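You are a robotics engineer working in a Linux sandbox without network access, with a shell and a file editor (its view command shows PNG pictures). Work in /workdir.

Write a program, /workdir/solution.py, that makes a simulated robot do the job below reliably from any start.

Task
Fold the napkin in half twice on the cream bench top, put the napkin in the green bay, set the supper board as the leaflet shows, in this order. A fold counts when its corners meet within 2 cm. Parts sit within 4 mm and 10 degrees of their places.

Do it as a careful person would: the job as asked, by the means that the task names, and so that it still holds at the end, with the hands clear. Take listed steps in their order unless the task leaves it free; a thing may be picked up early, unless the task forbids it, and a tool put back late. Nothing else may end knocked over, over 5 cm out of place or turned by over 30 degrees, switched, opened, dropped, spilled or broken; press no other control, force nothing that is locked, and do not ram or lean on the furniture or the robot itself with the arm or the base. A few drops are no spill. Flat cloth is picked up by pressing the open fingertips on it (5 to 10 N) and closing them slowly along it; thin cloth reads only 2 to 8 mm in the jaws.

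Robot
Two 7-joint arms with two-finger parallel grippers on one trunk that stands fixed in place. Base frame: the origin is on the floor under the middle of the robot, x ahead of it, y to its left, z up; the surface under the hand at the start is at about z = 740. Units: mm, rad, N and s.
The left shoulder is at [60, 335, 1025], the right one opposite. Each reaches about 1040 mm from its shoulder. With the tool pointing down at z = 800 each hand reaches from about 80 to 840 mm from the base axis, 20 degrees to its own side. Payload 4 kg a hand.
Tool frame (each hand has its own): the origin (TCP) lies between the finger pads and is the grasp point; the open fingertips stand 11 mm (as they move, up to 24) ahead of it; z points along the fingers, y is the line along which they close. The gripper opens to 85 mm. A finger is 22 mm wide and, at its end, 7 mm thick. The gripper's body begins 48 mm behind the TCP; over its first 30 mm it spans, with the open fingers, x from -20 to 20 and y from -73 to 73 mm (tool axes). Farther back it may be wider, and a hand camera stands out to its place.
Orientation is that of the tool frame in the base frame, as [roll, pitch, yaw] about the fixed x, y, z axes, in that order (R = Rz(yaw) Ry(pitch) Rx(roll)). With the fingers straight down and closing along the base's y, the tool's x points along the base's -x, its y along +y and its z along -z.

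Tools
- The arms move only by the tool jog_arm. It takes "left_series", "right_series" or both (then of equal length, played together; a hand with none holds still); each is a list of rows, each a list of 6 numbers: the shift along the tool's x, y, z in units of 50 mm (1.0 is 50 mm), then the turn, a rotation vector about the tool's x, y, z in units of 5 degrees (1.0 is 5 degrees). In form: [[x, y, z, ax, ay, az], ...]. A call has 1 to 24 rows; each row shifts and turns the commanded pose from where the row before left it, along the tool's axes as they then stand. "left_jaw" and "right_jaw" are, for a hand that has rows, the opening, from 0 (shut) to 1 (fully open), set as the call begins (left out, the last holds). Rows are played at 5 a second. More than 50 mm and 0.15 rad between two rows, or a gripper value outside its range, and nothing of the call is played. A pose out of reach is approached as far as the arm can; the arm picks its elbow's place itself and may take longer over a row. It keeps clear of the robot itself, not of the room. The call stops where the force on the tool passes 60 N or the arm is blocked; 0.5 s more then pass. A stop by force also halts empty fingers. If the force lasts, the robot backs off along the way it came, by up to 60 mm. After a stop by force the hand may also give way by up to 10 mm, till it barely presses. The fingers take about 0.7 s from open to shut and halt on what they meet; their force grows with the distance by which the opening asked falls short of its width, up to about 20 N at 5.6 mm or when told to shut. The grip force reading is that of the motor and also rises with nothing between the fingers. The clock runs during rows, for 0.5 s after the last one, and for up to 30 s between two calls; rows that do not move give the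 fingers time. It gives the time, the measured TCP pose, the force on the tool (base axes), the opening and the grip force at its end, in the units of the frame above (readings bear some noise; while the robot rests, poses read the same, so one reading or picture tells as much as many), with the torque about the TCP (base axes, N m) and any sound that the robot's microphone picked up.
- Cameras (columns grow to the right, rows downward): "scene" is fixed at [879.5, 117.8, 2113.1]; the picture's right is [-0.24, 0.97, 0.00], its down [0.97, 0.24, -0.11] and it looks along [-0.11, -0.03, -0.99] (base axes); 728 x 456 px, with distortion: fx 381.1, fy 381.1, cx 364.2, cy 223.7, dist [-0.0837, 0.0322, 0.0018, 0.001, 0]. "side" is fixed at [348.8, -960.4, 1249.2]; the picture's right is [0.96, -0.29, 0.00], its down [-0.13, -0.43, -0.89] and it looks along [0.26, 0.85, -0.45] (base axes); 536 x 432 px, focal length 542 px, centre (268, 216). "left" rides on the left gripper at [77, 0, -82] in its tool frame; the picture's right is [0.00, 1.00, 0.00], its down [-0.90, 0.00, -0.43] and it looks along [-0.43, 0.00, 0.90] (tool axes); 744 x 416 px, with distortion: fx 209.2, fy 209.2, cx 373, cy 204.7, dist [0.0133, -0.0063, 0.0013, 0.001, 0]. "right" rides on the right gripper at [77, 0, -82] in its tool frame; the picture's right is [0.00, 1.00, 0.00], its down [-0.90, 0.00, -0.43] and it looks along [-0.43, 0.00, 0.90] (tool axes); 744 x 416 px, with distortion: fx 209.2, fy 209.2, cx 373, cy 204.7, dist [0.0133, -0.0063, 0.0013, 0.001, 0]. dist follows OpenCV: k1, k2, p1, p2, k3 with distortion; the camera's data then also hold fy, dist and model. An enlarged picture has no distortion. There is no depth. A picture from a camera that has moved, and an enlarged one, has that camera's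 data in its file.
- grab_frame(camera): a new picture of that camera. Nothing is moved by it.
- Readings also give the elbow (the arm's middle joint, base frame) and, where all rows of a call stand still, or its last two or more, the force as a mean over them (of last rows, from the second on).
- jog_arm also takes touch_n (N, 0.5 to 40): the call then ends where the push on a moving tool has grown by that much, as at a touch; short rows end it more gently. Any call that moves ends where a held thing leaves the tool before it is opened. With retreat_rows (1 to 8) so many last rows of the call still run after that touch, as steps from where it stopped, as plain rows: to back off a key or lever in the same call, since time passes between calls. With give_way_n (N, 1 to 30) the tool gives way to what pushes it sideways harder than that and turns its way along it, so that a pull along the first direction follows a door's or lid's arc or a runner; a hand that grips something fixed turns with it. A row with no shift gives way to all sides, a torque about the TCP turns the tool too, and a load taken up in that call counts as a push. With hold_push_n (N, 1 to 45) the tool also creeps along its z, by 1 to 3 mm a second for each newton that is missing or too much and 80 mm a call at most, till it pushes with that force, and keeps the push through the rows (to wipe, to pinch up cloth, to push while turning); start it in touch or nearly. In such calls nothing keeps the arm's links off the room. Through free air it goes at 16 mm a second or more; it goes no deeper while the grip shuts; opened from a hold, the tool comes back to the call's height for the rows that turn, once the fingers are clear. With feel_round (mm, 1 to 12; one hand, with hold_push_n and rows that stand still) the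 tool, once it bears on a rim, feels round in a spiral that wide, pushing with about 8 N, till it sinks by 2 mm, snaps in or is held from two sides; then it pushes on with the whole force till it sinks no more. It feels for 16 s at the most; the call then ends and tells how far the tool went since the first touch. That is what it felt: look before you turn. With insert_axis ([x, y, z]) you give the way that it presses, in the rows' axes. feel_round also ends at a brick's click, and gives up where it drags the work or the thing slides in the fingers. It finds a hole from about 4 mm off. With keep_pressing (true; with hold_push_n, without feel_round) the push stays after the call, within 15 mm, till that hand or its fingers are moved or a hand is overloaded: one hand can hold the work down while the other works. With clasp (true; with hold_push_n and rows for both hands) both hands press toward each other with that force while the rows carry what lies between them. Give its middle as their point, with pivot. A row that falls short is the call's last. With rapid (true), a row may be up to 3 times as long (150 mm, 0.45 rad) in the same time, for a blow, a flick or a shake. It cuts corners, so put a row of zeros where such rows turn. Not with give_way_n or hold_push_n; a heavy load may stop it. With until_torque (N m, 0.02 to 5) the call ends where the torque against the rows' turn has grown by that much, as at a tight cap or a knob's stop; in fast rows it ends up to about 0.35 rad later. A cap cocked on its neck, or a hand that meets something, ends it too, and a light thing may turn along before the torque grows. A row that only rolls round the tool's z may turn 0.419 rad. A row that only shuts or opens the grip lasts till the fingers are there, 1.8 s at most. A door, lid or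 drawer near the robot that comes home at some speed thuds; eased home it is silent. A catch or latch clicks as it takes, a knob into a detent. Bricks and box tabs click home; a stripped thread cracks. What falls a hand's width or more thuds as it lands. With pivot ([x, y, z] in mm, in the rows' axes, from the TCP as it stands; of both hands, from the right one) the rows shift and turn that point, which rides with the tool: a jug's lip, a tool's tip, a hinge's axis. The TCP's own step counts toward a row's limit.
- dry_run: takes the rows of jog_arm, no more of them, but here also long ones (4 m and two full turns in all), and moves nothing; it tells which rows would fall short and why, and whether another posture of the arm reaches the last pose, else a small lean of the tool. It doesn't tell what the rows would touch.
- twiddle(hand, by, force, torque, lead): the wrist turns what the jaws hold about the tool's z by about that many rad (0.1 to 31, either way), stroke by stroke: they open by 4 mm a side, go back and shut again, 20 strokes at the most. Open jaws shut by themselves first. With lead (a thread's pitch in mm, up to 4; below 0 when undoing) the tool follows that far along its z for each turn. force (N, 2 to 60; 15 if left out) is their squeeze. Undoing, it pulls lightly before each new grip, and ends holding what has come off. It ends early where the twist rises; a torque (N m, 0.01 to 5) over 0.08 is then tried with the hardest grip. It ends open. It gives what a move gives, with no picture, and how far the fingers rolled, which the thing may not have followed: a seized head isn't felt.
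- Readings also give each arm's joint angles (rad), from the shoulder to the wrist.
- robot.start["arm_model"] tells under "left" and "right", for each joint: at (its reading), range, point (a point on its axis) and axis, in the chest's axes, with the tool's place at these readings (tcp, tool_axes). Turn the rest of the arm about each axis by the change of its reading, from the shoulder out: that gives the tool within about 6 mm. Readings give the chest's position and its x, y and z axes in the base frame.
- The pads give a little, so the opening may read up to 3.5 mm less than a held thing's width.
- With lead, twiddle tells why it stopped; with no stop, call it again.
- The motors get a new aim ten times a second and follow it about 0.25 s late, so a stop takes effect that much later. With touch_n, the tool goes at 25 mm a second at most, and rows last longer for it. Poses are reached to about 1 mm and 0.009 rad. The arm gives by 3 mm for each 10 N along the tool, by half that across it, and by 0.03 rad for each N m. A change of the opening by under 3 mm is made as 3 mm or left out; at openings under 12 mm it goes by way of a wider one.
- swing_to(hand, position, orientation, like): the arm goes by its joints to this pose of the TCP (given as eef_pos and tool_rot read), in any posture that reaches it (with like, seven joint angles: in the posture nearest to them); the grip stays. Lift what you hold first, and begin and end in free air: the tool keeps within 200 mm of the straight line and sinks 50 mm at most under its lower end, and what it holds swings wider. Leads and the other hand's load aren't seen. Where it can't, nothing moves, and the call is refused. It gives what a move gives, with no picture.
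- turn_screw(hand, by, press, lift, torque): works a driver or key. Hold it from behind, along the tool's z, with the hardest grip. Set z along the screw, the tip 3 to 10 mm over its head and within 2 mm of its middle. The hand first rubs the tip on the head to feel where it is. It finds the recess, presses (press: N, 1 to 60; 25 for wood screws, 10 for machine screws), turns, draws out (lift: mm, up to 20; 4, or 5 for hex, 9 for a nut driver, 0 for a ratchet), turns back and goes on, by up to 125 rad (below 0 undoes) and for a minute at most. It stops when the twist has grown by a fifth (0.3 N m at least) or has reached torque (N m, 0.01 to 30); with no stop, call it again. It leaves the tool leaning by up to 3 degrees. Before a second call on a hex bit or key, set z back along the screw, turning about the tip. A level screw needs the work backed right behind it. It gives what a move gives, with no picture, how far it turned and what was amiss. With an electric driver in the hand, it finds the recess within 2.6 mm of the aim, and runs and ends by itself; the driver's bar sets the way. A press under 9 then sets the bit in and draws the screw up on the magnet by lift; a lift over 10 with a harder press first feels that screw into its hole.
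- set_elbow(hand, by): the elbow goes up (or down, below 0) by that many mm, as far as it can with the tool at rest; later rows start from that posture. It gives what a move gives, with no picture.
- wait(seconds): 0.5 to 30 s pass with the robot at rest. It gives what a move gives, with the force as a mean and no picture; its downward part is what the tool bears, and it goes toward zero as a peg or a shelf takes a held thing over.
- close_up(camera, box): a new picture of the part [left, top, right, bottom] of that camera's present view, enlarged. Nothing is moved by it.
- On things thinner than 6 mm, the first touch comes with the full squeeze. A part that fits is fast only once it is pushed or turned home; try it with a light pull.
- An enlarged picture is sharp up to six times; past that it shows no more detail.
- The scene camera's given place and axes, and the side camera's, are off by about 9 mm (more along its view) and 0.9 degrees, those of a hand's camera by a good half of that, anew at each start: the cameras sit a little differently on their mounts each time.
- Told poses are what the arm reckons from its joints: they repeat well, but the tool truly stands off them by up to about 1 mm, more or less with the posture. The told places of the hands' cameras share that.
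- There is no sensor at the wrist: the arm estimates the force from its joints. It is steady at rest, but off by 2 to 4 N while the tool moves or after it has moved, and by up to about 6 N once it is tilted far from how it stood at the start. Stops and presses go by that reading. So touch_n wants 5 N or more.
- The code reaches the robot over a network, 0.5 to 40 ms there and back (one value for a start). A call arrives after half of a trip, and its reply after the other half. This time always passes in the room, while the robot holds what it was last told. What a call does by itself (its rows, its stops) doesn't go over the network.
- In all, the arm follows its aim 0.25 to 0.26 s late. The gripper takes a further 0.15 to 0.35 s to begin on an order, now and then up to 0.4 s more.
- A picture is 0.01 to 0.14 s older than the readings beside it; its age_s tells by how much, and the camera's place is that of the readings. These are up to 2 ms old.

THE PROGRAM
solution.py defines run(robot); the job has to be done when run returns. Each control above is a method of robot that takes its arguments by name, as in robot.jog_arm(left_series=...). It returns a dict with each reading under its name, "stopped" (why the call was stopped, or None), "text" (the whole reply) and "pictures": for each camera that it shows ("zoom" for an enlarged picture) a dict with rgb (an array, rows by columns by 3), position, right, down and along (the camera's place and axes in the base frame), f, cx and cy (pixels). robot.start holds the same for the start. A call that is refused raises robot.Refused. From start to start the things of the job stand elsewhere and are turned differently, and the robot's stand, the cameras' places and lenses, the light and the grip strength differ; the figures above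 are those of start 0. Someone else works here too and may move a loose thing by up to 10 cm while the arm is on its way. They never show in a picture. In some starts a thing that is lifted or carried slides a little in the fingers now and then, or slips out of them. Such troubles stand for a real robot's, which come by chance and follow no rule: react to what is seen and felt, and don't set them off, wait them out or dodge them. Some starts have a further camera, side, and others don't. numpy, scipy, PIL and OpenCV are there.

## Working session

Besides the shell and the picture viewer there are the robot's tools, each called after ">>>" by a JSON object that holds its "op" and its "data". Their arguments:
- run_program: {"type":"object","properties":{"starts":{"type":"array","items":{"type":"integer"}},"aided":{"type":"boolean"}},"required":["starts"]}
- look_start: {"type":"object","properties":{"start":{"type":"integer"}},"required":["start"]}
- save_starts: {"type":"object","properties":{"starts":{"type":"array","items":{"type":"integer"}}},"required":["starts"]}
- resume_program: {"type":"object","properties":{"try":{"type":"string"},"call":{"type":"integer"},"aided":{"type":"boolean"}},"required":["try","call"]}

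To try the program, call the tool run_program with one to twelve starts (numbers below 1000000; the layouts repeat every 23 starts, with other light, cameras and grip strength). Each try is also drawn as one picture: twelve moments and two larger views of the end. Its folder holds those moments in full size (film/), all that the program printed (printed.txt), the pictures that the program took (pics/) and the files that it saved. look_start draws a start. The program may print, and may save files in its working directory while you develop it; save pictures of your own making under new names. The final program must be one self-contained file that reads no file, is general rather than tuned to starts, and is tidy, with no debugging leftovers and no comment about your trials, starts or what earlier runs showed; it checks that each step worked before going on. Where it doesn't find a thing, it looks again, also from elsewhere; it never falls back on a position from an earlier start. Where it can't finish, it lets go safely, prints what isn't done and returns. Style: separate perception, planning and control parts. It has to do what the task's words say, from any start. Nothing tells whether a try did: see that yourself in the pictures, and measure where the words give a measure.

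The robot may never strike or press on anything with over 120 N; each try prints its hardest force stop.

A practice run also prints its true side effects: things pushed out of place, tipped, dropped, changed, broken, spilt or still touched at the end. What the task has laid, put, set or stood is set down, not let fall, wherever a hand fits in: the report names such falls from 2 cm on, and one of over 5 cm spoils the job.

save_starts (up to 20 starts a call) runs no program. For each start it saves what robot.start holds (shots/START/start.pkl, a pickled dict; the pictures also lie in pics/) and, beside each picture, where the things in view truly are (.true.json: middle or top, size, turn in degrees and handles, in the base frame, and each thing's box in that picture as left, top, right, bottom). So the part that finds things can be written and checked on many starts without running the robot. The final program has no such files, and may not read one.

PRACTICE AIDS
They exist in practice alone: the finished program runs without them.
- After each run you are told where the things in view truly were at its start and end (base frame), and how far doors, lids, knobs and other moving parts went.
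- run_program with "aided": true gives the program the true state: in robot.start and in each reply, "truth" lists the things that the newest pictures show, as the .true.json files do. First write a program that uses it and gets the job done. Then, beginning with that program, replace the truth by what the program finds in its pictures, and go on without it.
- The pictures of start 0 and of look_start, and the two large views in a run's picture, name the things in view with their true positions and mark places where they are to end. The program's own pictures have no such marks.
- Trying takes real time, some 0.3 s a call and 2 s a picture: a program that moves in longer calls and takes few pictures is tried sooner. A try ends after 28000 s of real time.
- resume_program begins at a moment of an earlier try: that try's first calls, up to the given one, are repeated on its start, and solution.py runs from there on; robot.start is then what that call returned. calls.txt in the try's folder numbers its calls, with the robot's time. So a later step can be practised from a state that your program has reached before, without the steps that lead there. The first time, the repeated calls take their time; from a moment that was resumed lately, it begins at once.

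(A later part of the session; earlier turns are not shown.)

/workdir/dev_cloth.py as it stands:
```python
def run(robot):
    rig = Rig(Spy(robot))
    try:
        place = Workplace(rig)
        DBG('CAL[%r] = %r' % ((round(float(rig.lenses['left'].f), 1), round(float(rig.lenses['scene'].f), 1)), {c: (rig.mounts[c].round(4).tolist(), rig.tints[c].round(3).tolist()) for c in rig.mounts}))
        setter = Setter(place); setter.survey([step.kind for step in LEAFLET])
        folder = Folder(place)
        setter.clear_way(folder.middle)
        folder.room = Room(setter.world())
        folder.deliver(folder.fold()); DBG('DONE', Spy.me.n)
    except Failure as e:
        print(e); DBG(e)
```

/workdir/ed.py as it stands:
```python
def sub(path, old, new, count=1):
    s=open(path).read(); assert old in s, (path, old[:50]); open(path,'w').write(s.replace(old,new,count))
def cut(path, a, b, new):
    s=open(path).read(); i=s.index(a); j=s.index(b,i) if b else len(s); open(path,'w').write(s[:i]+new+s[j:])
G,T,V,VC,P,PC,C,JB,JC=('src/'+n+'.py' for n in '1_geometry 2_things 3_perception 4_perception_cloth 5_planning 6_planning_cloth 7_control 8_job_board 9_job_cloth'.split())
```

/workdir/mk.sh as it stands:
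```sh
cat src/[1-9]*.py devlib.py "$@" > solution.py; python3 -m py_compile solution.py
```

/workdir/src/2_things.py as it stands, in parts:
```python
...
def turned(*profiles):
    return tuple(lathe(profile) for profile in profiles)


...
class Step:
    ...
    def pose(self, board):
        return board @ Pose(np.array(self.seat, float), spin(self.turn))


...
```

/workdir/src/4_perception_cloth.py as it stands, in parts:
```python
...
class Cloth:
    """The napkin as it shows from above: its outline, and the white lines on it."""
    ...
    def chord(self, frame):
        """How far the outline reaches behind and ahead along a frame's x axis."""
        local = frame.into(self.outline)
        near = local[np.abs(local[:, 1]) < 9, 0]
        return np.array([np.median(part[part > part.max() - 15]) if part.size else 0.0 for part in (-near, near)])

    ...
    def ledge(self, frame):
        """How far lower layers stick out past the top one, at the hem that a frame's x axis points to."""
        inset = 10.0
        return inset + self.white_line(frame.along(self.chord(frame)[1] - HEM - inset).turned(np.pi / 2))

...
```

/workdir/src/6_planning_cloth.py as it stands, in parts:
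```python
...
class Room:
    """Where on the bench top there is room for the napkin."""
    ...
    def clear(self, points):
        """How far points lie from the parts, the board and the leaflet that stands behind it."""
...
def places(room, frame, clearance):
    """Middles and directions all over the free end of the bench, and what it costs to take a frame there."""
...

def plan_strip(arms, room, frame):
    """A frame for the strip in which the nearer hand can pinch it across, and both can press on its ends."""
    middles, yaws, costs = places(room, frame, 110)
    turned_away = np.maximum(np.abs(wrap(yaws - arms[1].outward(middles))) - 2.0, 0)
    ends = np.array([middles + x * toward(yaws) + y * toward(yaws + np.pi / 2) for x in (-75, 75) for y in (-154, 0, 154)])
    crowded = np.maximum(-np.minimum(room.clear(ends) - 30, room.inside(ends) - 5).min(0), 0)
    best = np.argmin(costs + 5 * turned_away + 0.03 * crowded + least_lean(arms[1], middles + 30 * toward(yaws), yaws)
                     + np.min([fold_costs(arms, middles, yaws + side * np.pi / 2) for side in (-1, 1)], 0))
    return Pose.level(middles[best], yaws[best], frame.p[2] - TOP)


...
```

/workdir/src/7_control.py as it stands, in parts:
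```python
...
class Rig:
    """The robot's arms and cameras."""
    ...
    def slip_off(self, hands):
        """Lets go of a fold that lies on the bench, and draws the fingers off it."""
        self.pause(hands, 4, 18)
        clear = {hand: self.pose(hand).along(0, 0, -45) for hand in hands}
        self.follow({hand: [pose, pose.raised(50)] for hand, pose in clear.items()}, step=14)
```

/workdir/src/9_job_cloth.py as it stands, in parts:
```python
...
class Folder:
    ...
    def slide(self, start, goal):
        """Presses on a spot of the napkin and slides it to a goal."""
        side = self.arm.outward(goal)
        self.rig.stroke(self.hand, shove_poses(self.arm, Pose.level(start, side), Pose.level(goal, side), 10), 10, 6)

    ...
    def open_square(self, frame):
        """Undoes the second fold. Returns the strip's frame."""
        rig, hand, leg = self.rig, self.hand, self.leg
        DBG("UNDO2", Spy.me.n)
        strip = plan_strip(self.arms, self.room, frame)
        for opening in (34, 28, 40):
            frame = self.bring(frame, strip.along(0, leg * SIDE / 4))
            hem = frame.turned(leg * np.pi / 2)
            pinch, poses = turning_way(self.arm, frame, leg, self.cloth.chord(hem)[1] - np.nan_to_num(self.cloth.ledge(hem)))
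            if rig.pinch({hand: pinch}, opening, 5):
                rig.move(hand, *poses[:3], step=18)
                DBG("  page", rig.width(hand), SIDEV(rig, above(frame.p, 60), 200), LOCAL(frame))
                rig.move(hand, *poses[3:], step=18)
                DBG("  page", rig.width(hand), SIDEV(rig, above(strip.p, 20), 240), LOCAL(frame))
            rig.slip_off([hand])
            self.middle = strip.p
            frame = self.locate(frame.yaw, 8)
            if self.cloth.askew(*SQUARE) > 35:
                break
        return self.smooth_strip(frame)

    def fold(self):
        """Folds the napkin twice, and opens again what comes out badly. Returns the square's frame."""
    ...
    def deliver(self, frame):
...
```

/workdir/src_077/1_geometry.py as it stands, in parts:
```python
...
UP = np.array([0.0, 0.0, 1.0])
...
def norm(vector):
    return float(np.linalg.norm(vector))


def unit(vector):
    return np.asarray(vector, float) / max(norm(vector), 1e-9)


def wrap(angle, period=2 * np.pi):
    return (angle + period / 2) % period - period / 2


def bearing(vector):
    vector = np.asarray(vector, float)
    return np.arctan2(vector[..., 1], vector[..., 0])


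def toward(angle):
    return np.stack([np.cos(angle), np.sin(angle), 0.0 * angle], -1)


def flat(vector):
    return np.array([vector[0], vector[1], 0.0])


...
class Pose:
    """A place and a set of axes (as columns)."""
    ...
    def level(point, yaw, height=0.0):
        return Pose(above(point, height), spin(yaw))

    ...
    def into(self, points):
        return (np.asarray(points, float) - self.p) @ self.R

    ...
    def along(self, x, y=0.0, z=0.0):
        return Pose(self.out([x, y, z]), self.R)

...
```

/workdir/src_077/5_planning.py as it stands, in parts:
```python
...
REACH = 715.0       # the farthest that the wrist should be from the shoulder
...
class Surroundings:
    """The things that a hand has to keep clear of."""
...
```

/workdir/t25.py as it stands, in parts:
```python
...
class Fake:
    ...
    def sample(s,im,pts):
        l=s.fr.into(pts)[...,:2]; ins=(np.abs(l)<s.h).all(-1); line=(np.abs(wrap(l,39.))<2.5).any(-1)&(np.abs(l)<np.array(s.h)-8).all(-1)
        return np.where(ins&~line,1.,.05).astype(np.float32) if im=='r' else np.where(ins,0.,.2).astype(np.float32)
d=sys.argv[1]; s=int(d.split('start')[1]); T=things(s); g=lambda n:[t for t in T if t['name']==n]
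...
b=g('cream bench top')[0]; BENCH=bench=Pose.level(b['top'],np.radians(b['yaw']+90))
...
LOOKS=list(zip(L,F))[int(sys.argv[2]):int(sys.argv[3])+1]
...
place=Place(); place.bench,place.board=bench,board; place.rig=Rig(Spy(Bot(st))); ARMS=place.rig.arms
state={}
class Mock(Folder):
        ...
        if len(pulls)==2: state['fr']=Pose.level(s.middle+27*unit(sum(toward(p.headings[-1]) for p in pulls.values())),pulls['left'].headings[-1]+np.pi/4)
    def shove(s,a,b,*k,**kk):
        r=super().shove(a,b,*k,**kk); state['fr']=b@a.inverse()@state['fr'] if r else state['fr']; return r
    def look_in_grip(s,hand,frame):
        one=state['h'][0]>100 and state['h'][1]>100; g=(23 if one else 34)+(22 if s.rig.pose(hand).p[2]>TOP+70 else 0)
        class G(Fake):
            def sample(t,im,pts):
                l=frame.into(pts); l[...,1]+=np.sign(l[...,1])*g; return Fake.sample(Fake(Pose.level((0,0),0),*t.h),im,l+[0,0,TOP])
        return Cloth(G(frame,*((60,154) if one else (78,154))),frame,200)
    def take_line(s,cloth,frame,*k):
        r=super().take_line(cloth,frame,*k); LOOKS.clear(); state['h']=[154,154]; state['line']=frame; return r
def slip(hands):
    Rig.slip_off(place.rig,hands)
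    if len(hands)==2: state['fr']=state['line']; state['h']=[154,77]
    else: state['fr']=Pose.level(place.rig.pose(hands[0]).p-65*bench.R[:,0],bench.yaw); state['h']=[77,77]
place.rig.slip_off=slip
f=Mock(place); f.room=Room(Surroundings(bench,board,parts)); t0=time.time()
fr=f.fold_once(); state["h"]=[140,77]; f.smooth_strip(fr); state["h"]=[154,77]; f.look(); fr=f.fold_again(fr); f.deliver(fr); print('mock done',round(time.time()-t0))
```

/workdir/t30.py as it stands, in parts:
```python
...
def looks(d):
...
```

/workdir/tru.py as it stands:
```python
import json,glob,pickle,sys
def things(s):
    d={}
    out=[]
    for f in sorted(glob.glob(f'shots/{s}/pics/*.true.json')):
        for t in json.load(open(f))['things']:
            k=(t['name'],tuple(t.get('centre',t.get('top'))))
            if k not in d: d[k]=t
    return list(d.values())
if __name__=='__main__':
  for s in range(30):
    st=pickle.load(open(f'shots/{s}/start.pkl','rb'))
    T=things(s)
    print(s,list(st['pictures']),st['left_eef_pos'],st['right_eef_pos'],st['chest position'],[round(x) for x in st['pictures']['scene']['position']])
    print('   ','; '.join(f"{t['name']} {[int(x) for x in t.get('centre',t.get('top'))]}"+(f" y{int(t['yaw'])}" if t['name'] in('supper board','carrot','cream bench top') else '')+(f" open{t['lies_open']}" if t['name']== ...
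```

```bash
cd /workdir; python3 - <<'EOF'
from ed import *
sub(PC,'''def plan_strip(arms, room, frame):
    """A frame for the strip in which the nearer hand can pinch it across, and both can press on its ends."""
    middles, yaws, costs = places(room, frame, 110)
''','''def plan_strip(arms, room, frame, leg=0):
    """A frame for the strip in which the nearer hand can pinch it across, and both can press on its ends.

    With `leg`, that hand is also to turn a leaf over from the strip's left (1) or right (-1) end.
    """
    middles, yaws, costs = places(room, frame, 110)
    wrists = middles - leg * 440 * toward(yaws + np.pi / 2) + 200 * UP
    stretch = np.linalg.norm(wrists - arms[1].shoulder, axis=1)
    costs += abs(leg) * np.maximum(np.maximum(stretch - REACH, 300 - stretch), 0) / 100
''')
sub(JC,"strip = plan_strip(self.arms, self.room, frame)\n        for opening","strip = plan_strip(self.arms, self.room, frame, leg)\n        for opening")
s=open('t25.py').read()
i=s.index("    def look_in_grip"); 
s=s[:i]+'''    def take_line(s,cloth,frame,*k):
        r=super().take_line(cloth,frame,*k); LOOKS.clear(); state['h']=[154,154]; state['line']=frame; return r
    def open_square(s,fr):
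        state['undo']=1; return super().open_square(fr)
    def open_strip(s,fr):
        state['open']=1; return super().open_strip(fr)
    def fold_again(s,fr,*k):
        state['undo']=0; return super().fold_again(fr,*k)
    def strip_flaw(s,fr):
        super().strip_flaw(fr); state['n']=state.get('n',0)+1; return 30 if state['n']==1 else 3
    def square_flaw(s,fr): super().square_flaw(fr); return 3
    def hang(s,edge): super().hang(edge); state['h']=[154,154]
def slip(hands):
    Rig.slip_off(place.rig,hands); P=place.rig.pose(hands[0])
    if len(hands)==2: state['fr']=state['line']; state['h']=[154,75.5]
    elif state.get('undo'): fr=state['fr']; d=max([fr.turned(k*np.pi/2) for k in range(4)],key=lambda q:q.into(P.p)[0]); state['fr']=d.along(100); state['h']=[154,75.5]
    else: state['fr']=Pose.level(P.p-65*bench.R[:,0],bench.yaw); state['h']=[75.5,75.5]
place.rig.slip_off=slip
def look(cam,points=None):
    P=place.rig.pose(cam); state['k']=state.get('k',0)+1; return Fake(Pose.level(P.p-20*P.R[:,0],P.yaw).along(0,12*(state['k']==1)),77,95)
place.rig.look=look
f=Mock(place); f.room=Room(Surroundings(bench,board,parts)); t0=time.time()
f.deliver(f.fold()); print('mock done',round(time.time()-t0))
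'''
s=s.replace("r=super().shove(a,b,*k,**kk);","print('SHOVE',bench.into(a.p)[:2].round(),round(np.degrees(wrap(a.yaw-bench.yaw))),bench.into(b.p)[:2].round(),round(np.degrees(wrap(b.yaw-bench.yaw)))); r=super().shove(a,b,*k,**kk);")
s=s.replace("    def shove(s,","""    def slide(s,a,b):
        super().slide(a,b); fr=state['fr']; r=unit(flat(a-fr.p)); t=np.cross(UP,r); d=flat(b-a); state['fr']=Pose.level(fr.p+(d@r)*r+.25*(d@t)*t,fr.yaw+(d@t)/295)
    def shove(s,""")
s=s.replace("line=(np.abs(wrap(l,39.))<2.5).any(-1)","line=(np.abs(wrap(l,38.5))<2.5).any(-1)")
open('t25.py','w').write(s)
EOF
sh mk.sh dev_cloth.py; python3 t25.py 050_start18 0 2 2>&1 | grep -v -E "^ +(press|drawn|pinch|pleat|at) " | cut -c1-170
```

```text
o00
  corners ---T [180. 180. 180.  91.] [134. 161. 119.  49.] 0.02 [ 56. 112.] [ 57. 122.]
  strains []
  draw {'left': [[-239, 367], [-121, 495], [53, 482], [150, 337]]}
o01
  corners TTTT [88. 79. 61. 92.] [ 26. 195.  46.   6.] 3.14 [ 62. 150.] [ 22. 154.]
  strains [12.25, 1.1]
  draw {'left': [[-144, 370], [-162, 362], [-180, 353], [-197, 342]]}
o02
  corners T--- [ 87. 127.  81. 109.] [ 20. 199.  50.  17.] 3.54 [ 78. 149.] [ 32. 154.]
  strains []
  draw {'left': [[-140, 385], [-199, 376], [-252, 347], [-299, 284]]}
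  corners TTTT [90. 90. 90. 90.] [4. 4. 4. 4.] 0.07 [153. 153.] [153. 153.]
SPREAD 38
  spots [[-124.0, 0.0], [123.0, 0.0]] [12.9  0. ] 
FOLD1 59 
  flaw1 [1. 1. 2.] 
UNDO1 59
SHOVE [-169.  301.] 0 [-174.  296.] 158
  lay [-172.5  244.5] 172 run 330 0.07
  draw {'right': [[-271, 197], [-160, 158], [-101, 117], [-321, 145]], 'left': [[-173, 436], [-89, 397], [-71, 350], [-290, 378]]}
  corners TTTT [90. 90. 88. 89.] [4. 3. 4. 5.] 0.0 [153. 153.] [154. 153.]
SPREAD 92
  spots [[-124.0, -0.0], [124.0, -0.0]] [0. 0.] 
FOLD1 112 
  flaw1 [1. 1. 2.] 
  strip 32 66 [32. -0.] 0 

  lifted 2.1 [64. 87.] [ 82. 107.] 0 
  smooth [153.2 153.3] 
  flaw1 [1. 1. 2.] 
  strip 20 56 [20.  0.] 0 

  lifted 2.1 [76. 75.] [94. 95.] 0 
  smooth [153.2 153.3] 
  flaw1 [1. 1. 2.] 
  strip 20 66 [20.  0.] 0 

  lifted 2.1 [76. 75.] [94. 95.] 0 
  smooth [153.2 153.3] 
  flaw1 [1. 1. 2.] 
  strip 32 56 [32. -0.] 0 

  lifted 2.1 [76. 75.] [94. 95.] 0 
  smooth [153.2 153.3] 
  flaw1 [1. 1. 2.] 
  strip 32 66 [32. -0.] 0 

  lifted 2.1 [76. 75.] [94. 95.] 0 
  smooth [153.2 153.3] 
  flaw1 [1. 1. 2.] 
UNDO1 196
SHOVE [-174.  245.] -8 [-174.  242.] -158
  lay [-172.5  244.5] 172 run 330 0.07
  draw {'right': [[-173, 103], [-102, 98], [-101, 117], [-321, 145]], 'left': [[-272, 341], [-147, 343], [-71, 350], [-290, 378]]}
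  corners TTTT [90. 90. 88. 89.] [4. 3. 4. 5.] 0.0 [153. 153.] [154. 153.]
SPREAD 226
  spots [[-124.0, -0.0], [124.0, -0.0]] [0. 0.] 
FOLD1 246 
  flaw1 [1. 1. 2.] 
  strip 20 56 [20.  0.] 0 

  lifted 2.1 [76. 75.] [94. 95.] 0 
  smooth [153.2 153.3] 
  flaw1 [1. 1. 2.] 
  strip 20 66 [20.  0.] 0 

  lifted 2.1 [76. 75.] [94. 95.] 0 
  smooth [153.2 153.3] 
  flaw1 [1. 1. 2.] 
  strip 32 56 [32. -0.] 0 

  lifted 2.1 [76. 75.] [94. 95.] 0 
  smooth [153.2 153.3] 
  flaw1 [1. 1. 2.] 
  strip 32 66 [32. -0.] 0 

  lifted 2.1 [76. 75.] [94. 95.] 0 
  smooth [153.2 153.3] 
  flaw1 [1. 1. 2.] 
  strip 20 56 [20.  0.] 0 

  lifted 2.1 [76. 75.] [94. 95.] 0 
  smooth [153.2 153.3] 
  flaw1 [1. 1. 2.] 
UNDO1 329
SHOVE [-174.  245.] -8 [-174.  242.] -158
  lay [-172.5  244.5] 172 run 330 0.07
  draw {'right': [[-173, 103], [-102, 98], [-101, 117], [-321, 145]], 'left': [[-272, 341], [-147, 343], [-71, 350], [-290, 378]]}
  corners TTTT [90. 90. 88. 89.] [4. 3. 4. 5.] 0.0 [153. 153.] [154. 153.]
SPREAD 359
  spots [[-124.0, -0.0], [124.0, -0.0]] [0. 0.] 
FOLD1 379 
  flaw1 [1. 1. 2.] 
  strip 20 66 [20.  0.] 0 

  lifted 2.1 [76. 75.] [94. 95.] 0 
  smooth [153.2 153.3] 
  flaw1 [1. 1. 2.] 
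  strip 32 56 [32. -0.] 0 

  lifted 2.1 [76. 75.] [94. 95.] 0 
  smooth [153.2 153.3] 
  flaw1 [1. 1. 2.] 
  strip 32 66 [32. -0.] 0 

  lifted 2.1 [76. 75.] [94. 95.] 0 
  smooth [153.2 153.3] 
  flaw1 [1. 1. 2.] 
  strip 20 56 [20.  0.] 0 

  lifted 2.1 [76. 75.] [94. 95.] 0 
  smooth [153.2 153.3] 
  flaw1 [1. 1. 2.] 
  strip 20 66 [20.  0.] 0 

  lifted 2.1 [76. 75.] [94. 95.] 0 
  smooth [153.2 153.3] 
  flaw1 [1. 1. 2.] 
UNDO1 463
SHOVE [-174.  245.] -8 [-174.  242.] -158
  lay [-172.5  244.5] 172 run 330 0.07
  draw {'right': [[-173, 103], [-102, 98], [-101, 117], [-321, 145]], 'left': [[-272, 341], [-147, 343], [-71, 350], [-290, 378]]}
  corners TTTT [90. 90. 88. 89.] [4. 3. 4. 5.] 0.0 [153. 153.] [154. 153.]
SPREAD 493
  spots [[-124.0, -0.0], [124.0, -0.0]] [0. 0.] 
FOLD1 513 
  flaw1 [1. 1. 2.] 
  strip 32 56 [32. -0.] 0 

  lifted 2.1 [76. 75.] [94. 95.] 0 
  smooth [153.2 153.3] 
  flaw1 [1. 1. 2.] 
  strip 32 66 [32. -0.] 0 

  lifted 2.1 [76. 75.] [94. 95.] 0 
  smooth [153.2 153.3] 
  flaw1 [1. 1. 2.] 
  strip 20 56 [20.  0.] 0 

  lifted 2.1 [76. 75.] [94. 95.] 0 
  smooth [153.2 153.3] 
  flaw1 [1. 1. 2.] 
  strip 20 66 [20.  0.] 0 

  lifted 2.1 [76. 75.] [94. 95.] 0 
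  smooth [153.2 153.3] 
  flaw1 [1. 1. 2.] 
  strip 32 56 [32. -0.] 0 

  lifted 2.1 [76. 75.] [94. 95.] 0 
  smooth [153.2 153.3] 
  flaw1 [1. 1. 2.] 
UNDO1 596
SHOVE [-174.  245.] -8 [-174.  242.] -158
  lay [-172.5  244.5] 172 run 330 0.07
  draw {'right': [[-173, 103], [-102, 98], [-101, 117], [-321, 145]], 'left': [[-272, 341], [-147, 343], [-71, 350], [-290, 378]]}
  corners TTTT [90. 90. 88. 89.] [4. 3. 4. 5.] 0.0 [153. 153.] [154. 153.]
SPREAD 626
  spots [[-124.0, -0.0], [124.0, -0.0]] [0. 0.] 
FOLD1 646 
  flaw1 [1. 1. 2.] 
  strip 32 66 [32. -0.] 0 

  lifted 2.1 [76. 75.] [94. 95.] 0 
  smooth [153.2 153.3] 
  flaw1 [1. 1. 2.] 
  strip 20 56 [20.  0.] 0 

  lifted 2.1 [76. 75.] [94. 95.] 0 
  smooth [153.2 153.3] 
  flaw1 [1. 1. 2.] 
  strip 20 66 [20.  0.] 0 

  lifted 2.1 [76. 75.] [94. 95.] 0 
  smooth [153.2 153.3] 
  flaw1 [1. 1. 2.] 
  strip 32 56 [32. -0.] 0 

  lifted 2.1 [76. 75.] [94. 95.] 0 
  smooth [153.2 153.3] 
  flaw1 [1. 1. 2.] 
  strip 32 66 [32. -0.] 0 

  lifted 2.1 [76. 75.] [94. 95.] 0 
  smooth [153.2 153.3] 
  flaw1 [1. 1. 2.] 
UNDO1 730
SHOVE [-174.  245.] -8 [-174.  242.] -158
  lay [-172.5  244.5] 172 run 330 0.07
  draw {'right': [[-173, 103], [-102, 98], [-101, 117], [-321, 145]], 'left': [[-272, 341], [-147, 343], [-71, 350], [-290, 378]]}
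  corners TTTT [90. 90. 88. 89.] [4. 3. 4. 5.] 0.0 [153. 153.] [154. 153.]
SPREAD 760
  spots [[-124.0, -0.0], [124.0, -0.0]] [0. 0.] 
FOLD1 780 
  flaw1 [1. 1. 2.] 
  strip 20 56 [20.  0.] 0 

  lifted 2.1 [76. 75.] [94. 95.] 0 
  smooth [153.2 153.3] 
  flaw1 [1. 1. 2.] 
  strip 20 66 [20.  0.] 0 

  lifted 2.1 [76. 75.] [94. 95.] 0 
  smooth [153.2 153.3] 
  flaw1 [1. 1. 2.] 
  strip 32 56 [32. -0.] 0 

  lifted 2.1 [76. 75.] [94. 95.] 0 
  smooth [153.2 153.3] 
  flaw1 [1. 1. 2.] 
  strip 32 66 [32. -0.] 0 

  lifted 2.1 [76. 75.] [94. 95.] 0 
  smooth [153.2 153.3] 
  flaw1 [1. 1. 2.] 
  strip 20 56 [20.  0.] 0 

  lifted 2.1 [76. 75.] [94. 95.] 0 
  smooth [153.2 153.3] 
  flaw1 [1. 1. 2.] 
UNDO1 863
SHOVE [-174.  245.] -8 [-174.  242.] -158
  lay [-172.5  244.5] 172 run 330 0.07
  draw {'right': [[-173, 103], [-102, 98], [-101, 117], [-321, 145]], 'left': [[-272, 341], [-147, 343], [-71, 350], [-290, 378]]}
  corners TTTT [90. 90. 88. 89.] [4. 3. 4. 5.] 0.0 [153. 153.] [154. 153.]
SPREAD 893
  spots [[-124.0, -0.0], [124.0, -0.0]] [0. 0.] 
FOLD1 913 
  flaw1 [1. 1. 2.] 
  strip 20 66 [20.  0.] 0 

  lifted 2.1 [76. 75.] [94. 95.] 0 
  smooth [153.2 153.3] 
  flaw1 [1. 1. 2.] 
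  strip 32 56 [32. -0.] 0 

  lifted 2.1 [76. 75.] [94. 95.] 0 
  smooth [153.2 153.3] 
  flaw1 [1. 1. 2.] 
  strip 32 66 [32. -0.] 0 

  lifted 2.1 [76. 75.] [94. 95.] 0 
  smooth [153.2 153.3] 
  flaw1 [1. 1. 2.] 
  strip 20 56 [20.  0.] 0 

  lifted 2.1 [76. 75.] [94. 95.] 0 
  smooth [153.2 153.3] 
  flaw1 [1. 1. 2.] 
  strip 20 66 [20.  0.] 0 

  lifted 2.1 [76. 75.] [94. 95.] 0 
  smooth [153.2 153.3] 
  flaw1 [1. 1. 2.] 
UNDO1 997
SHOVE [-174.  245.] -8 [-174.  242.] -158
  lay [-172.5  244.5] 172 run 330 0.07
  draw {'right': [[-173, 103], [-102, 98], [-101, 117], [-321, 145]], 'left': [[-272, 341], [-147, 343], [-71, 350], [-290, 378]]}
Traceback (most recent call last):
  File "/workdir/t25.py", line 86, in <module>
    f.deliver(f.fold()); print('mock done',round(time.time()-t0))
              ~~~~~~^^
  File "solution.py", line 2382, in fold
    raise Failure("the napkin's corners could not be made to meet")
Failure: the napkin's corners could not be made to meet
```

```bash
cd /workdir; sed -i "s/(state\['k'\]==1)),77,95)/(state['k']==1)),77,76)/" t25.py; F='^ +(press|drawn|pinch|pleat|at|corners|flaw|smooth|lifted|strip|spots|strains) |^$|^o0'; python3 t25.py 050_start18 0 2 2>&1 | grep -v -E "$F" | cut -c1-150 | tail -16; ls runs | grep -E "start(1|20|5|19)$" | tail -8; cat > t31.py <<'EOF'
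from t30 import *
np.set_printoptions(precision=0,suppress=True,linewidth=200,legacy='1.25')
for s in (0,3,5,9,10,13,18,22):
    l=[l for l in looks(f'077_start{s}') if l['name'][0]=='g' and l['stage']==2][-1]; v=l['view']()
    T=[x for x in open(f'runs/077_start{s}/log.txt') if 'lifted' in x][-1]
    ax=v.eye.R; y=unit(flat(ax[:,0])); x=np.cross(y,UP); x=-x if x@ax[:,2]>0 else x
    line=Pose.level(v.eye.p-77*x,bearing(x),3); c=Cloth(v,line,200)
    hems=[line.along(37).turned(side*np.pi/2) for side in (-1,1)]
    r,d=np.array([(c.chord(h)[1],c.ledge(h)) for h in hems]).T
    q=line.into(c.outline); q=q[q[:,0]>10]; n=np.median(q[(np.abs(q[:,1])>40)&(np.abs(q[:,1])<70),0])-q[np.abs(q[:,1])<35,0].min()
    print(s,r,d,round(n),T.strip())
EOF
python3 t31.py
```

```text
  flaw1 [1. 1. 1.] 
  hang 0 2.1 0 
   !! stretch left 736 [-165.3  225.1  117.5]
   !! stretch left 738 [-165.3  225.1  130. ]
FOLD2 187 
  flaw2 [1. 1.] 
  delivery right [-110.  215.    0.] [-158. -114.   22.] -115
SHOVE [-230.  225.] -45 [-110.  215.] -115
   !! stretch left 740 [-165.3  225.1  140. ]
   !! stretch left 736 [-167.1  225.1  140. ]
   !! stretch left 747 [-110.  215.  250.]
   
   2.1 
  in bay [-201.4 -201.8] 20
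  flaw3 1
mock done 3
050_start1
050_start20
050_start5
051_start1
051_start20
051_start5
055_start5
077_start5
0 [ 88. 117.] [ 1. 10.] 25 lifted 2.8 [ 91. 113.] [[67,-89,6],[68,-91,3],[63,117,-2],[68,98,2]]
3 [96. 65.] [ 2. 24.] 19 lifted 3.2 [94. 68.] [[66,-93,0],[69,-90,-2],[59,40,0],[64,27,2]]
5 [ 92. 104.] [-0. -2.] 17 lifted 2.3 [ 95. 102.] [[60,-91,7],[62,-97,-2],[60,99,-1],[52,103,2]]
9 [ 88. 101.] [-0. 11.] 13 lifted 3.2 [90. 98.] [[69,-85,8],[75,-90,-2],[76,90,-1],[78,76,-1]]
10 [93. 90.] [1. 4.] 16 lifted 2.8 [92. 92.] [[67,-89,6],[69,-89,-2],[69,86,-2],[69,80,7]]
13 [91. 99.] [ 2. -1.] 15 lifted 2.9 [91. 99.] [[63,97,-2],[66,-86,1],[65,-92,1],[63,93,-2]]
18 [ 94. 110.] [26. 22.] 30 lifted 2.4 [ 90. 114.] [[69,-87,2],[88,-62,3],[49,115,-2],[57,82,-1]]
22 [101.  97.] [25.  1.] 46 lifted 2.9 [ 97. 100.] [[70,97,-2],[66,-90,2],[65,-98,-2],[73,94,-2]]
```

```bash
cd /workdir; ls; wc -l src/*.py
```

```text
__pycache__
cal031.pkl
cal036.pkl
clothlib.py
cm.py
dev.py
dev_board.py
dev_cloth.py
dev_load.py
devlib.py
e52.py
e55.py
e56.py
e57.py
e62.py
e63.py
e64.py
e67.py
e69.py
e70.py
e71.py
e72.py
e73.py
e74.py
e75.py
e76.py
e78.py
ed.py
ex.py
exp.py
exp_fold2.py
geo.py
lg.py
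lib0.py
lx.sh
mk.sh
mont.py
om.py
pics
runs
shots
solution.py
src
src_073
src_077
start0
t1.py
t10.py
t11.py
t12.py
t13.py
t14.py
t15.py
t2.py
t20.py
t21.py
t22.py
t23.py
t24.py
t25.py
t26.py
t3.py
t30.py
t31.py
t32.py
t4.py
t5.py
t6.py
t7.py
t8.py
t9.py
tru.py
v
   122 src/1_geometry.py
   127 src/2_things.py
   425 src/3_perception.py
   202 src/4_perception_cloth.py
   190 src/5_planning.py
   423 src/6_planning_cloth.py
   232 src/7_control.py
   327 src/8_job_board.py
   368 src/9_job_cloth.py
  2416 total
```

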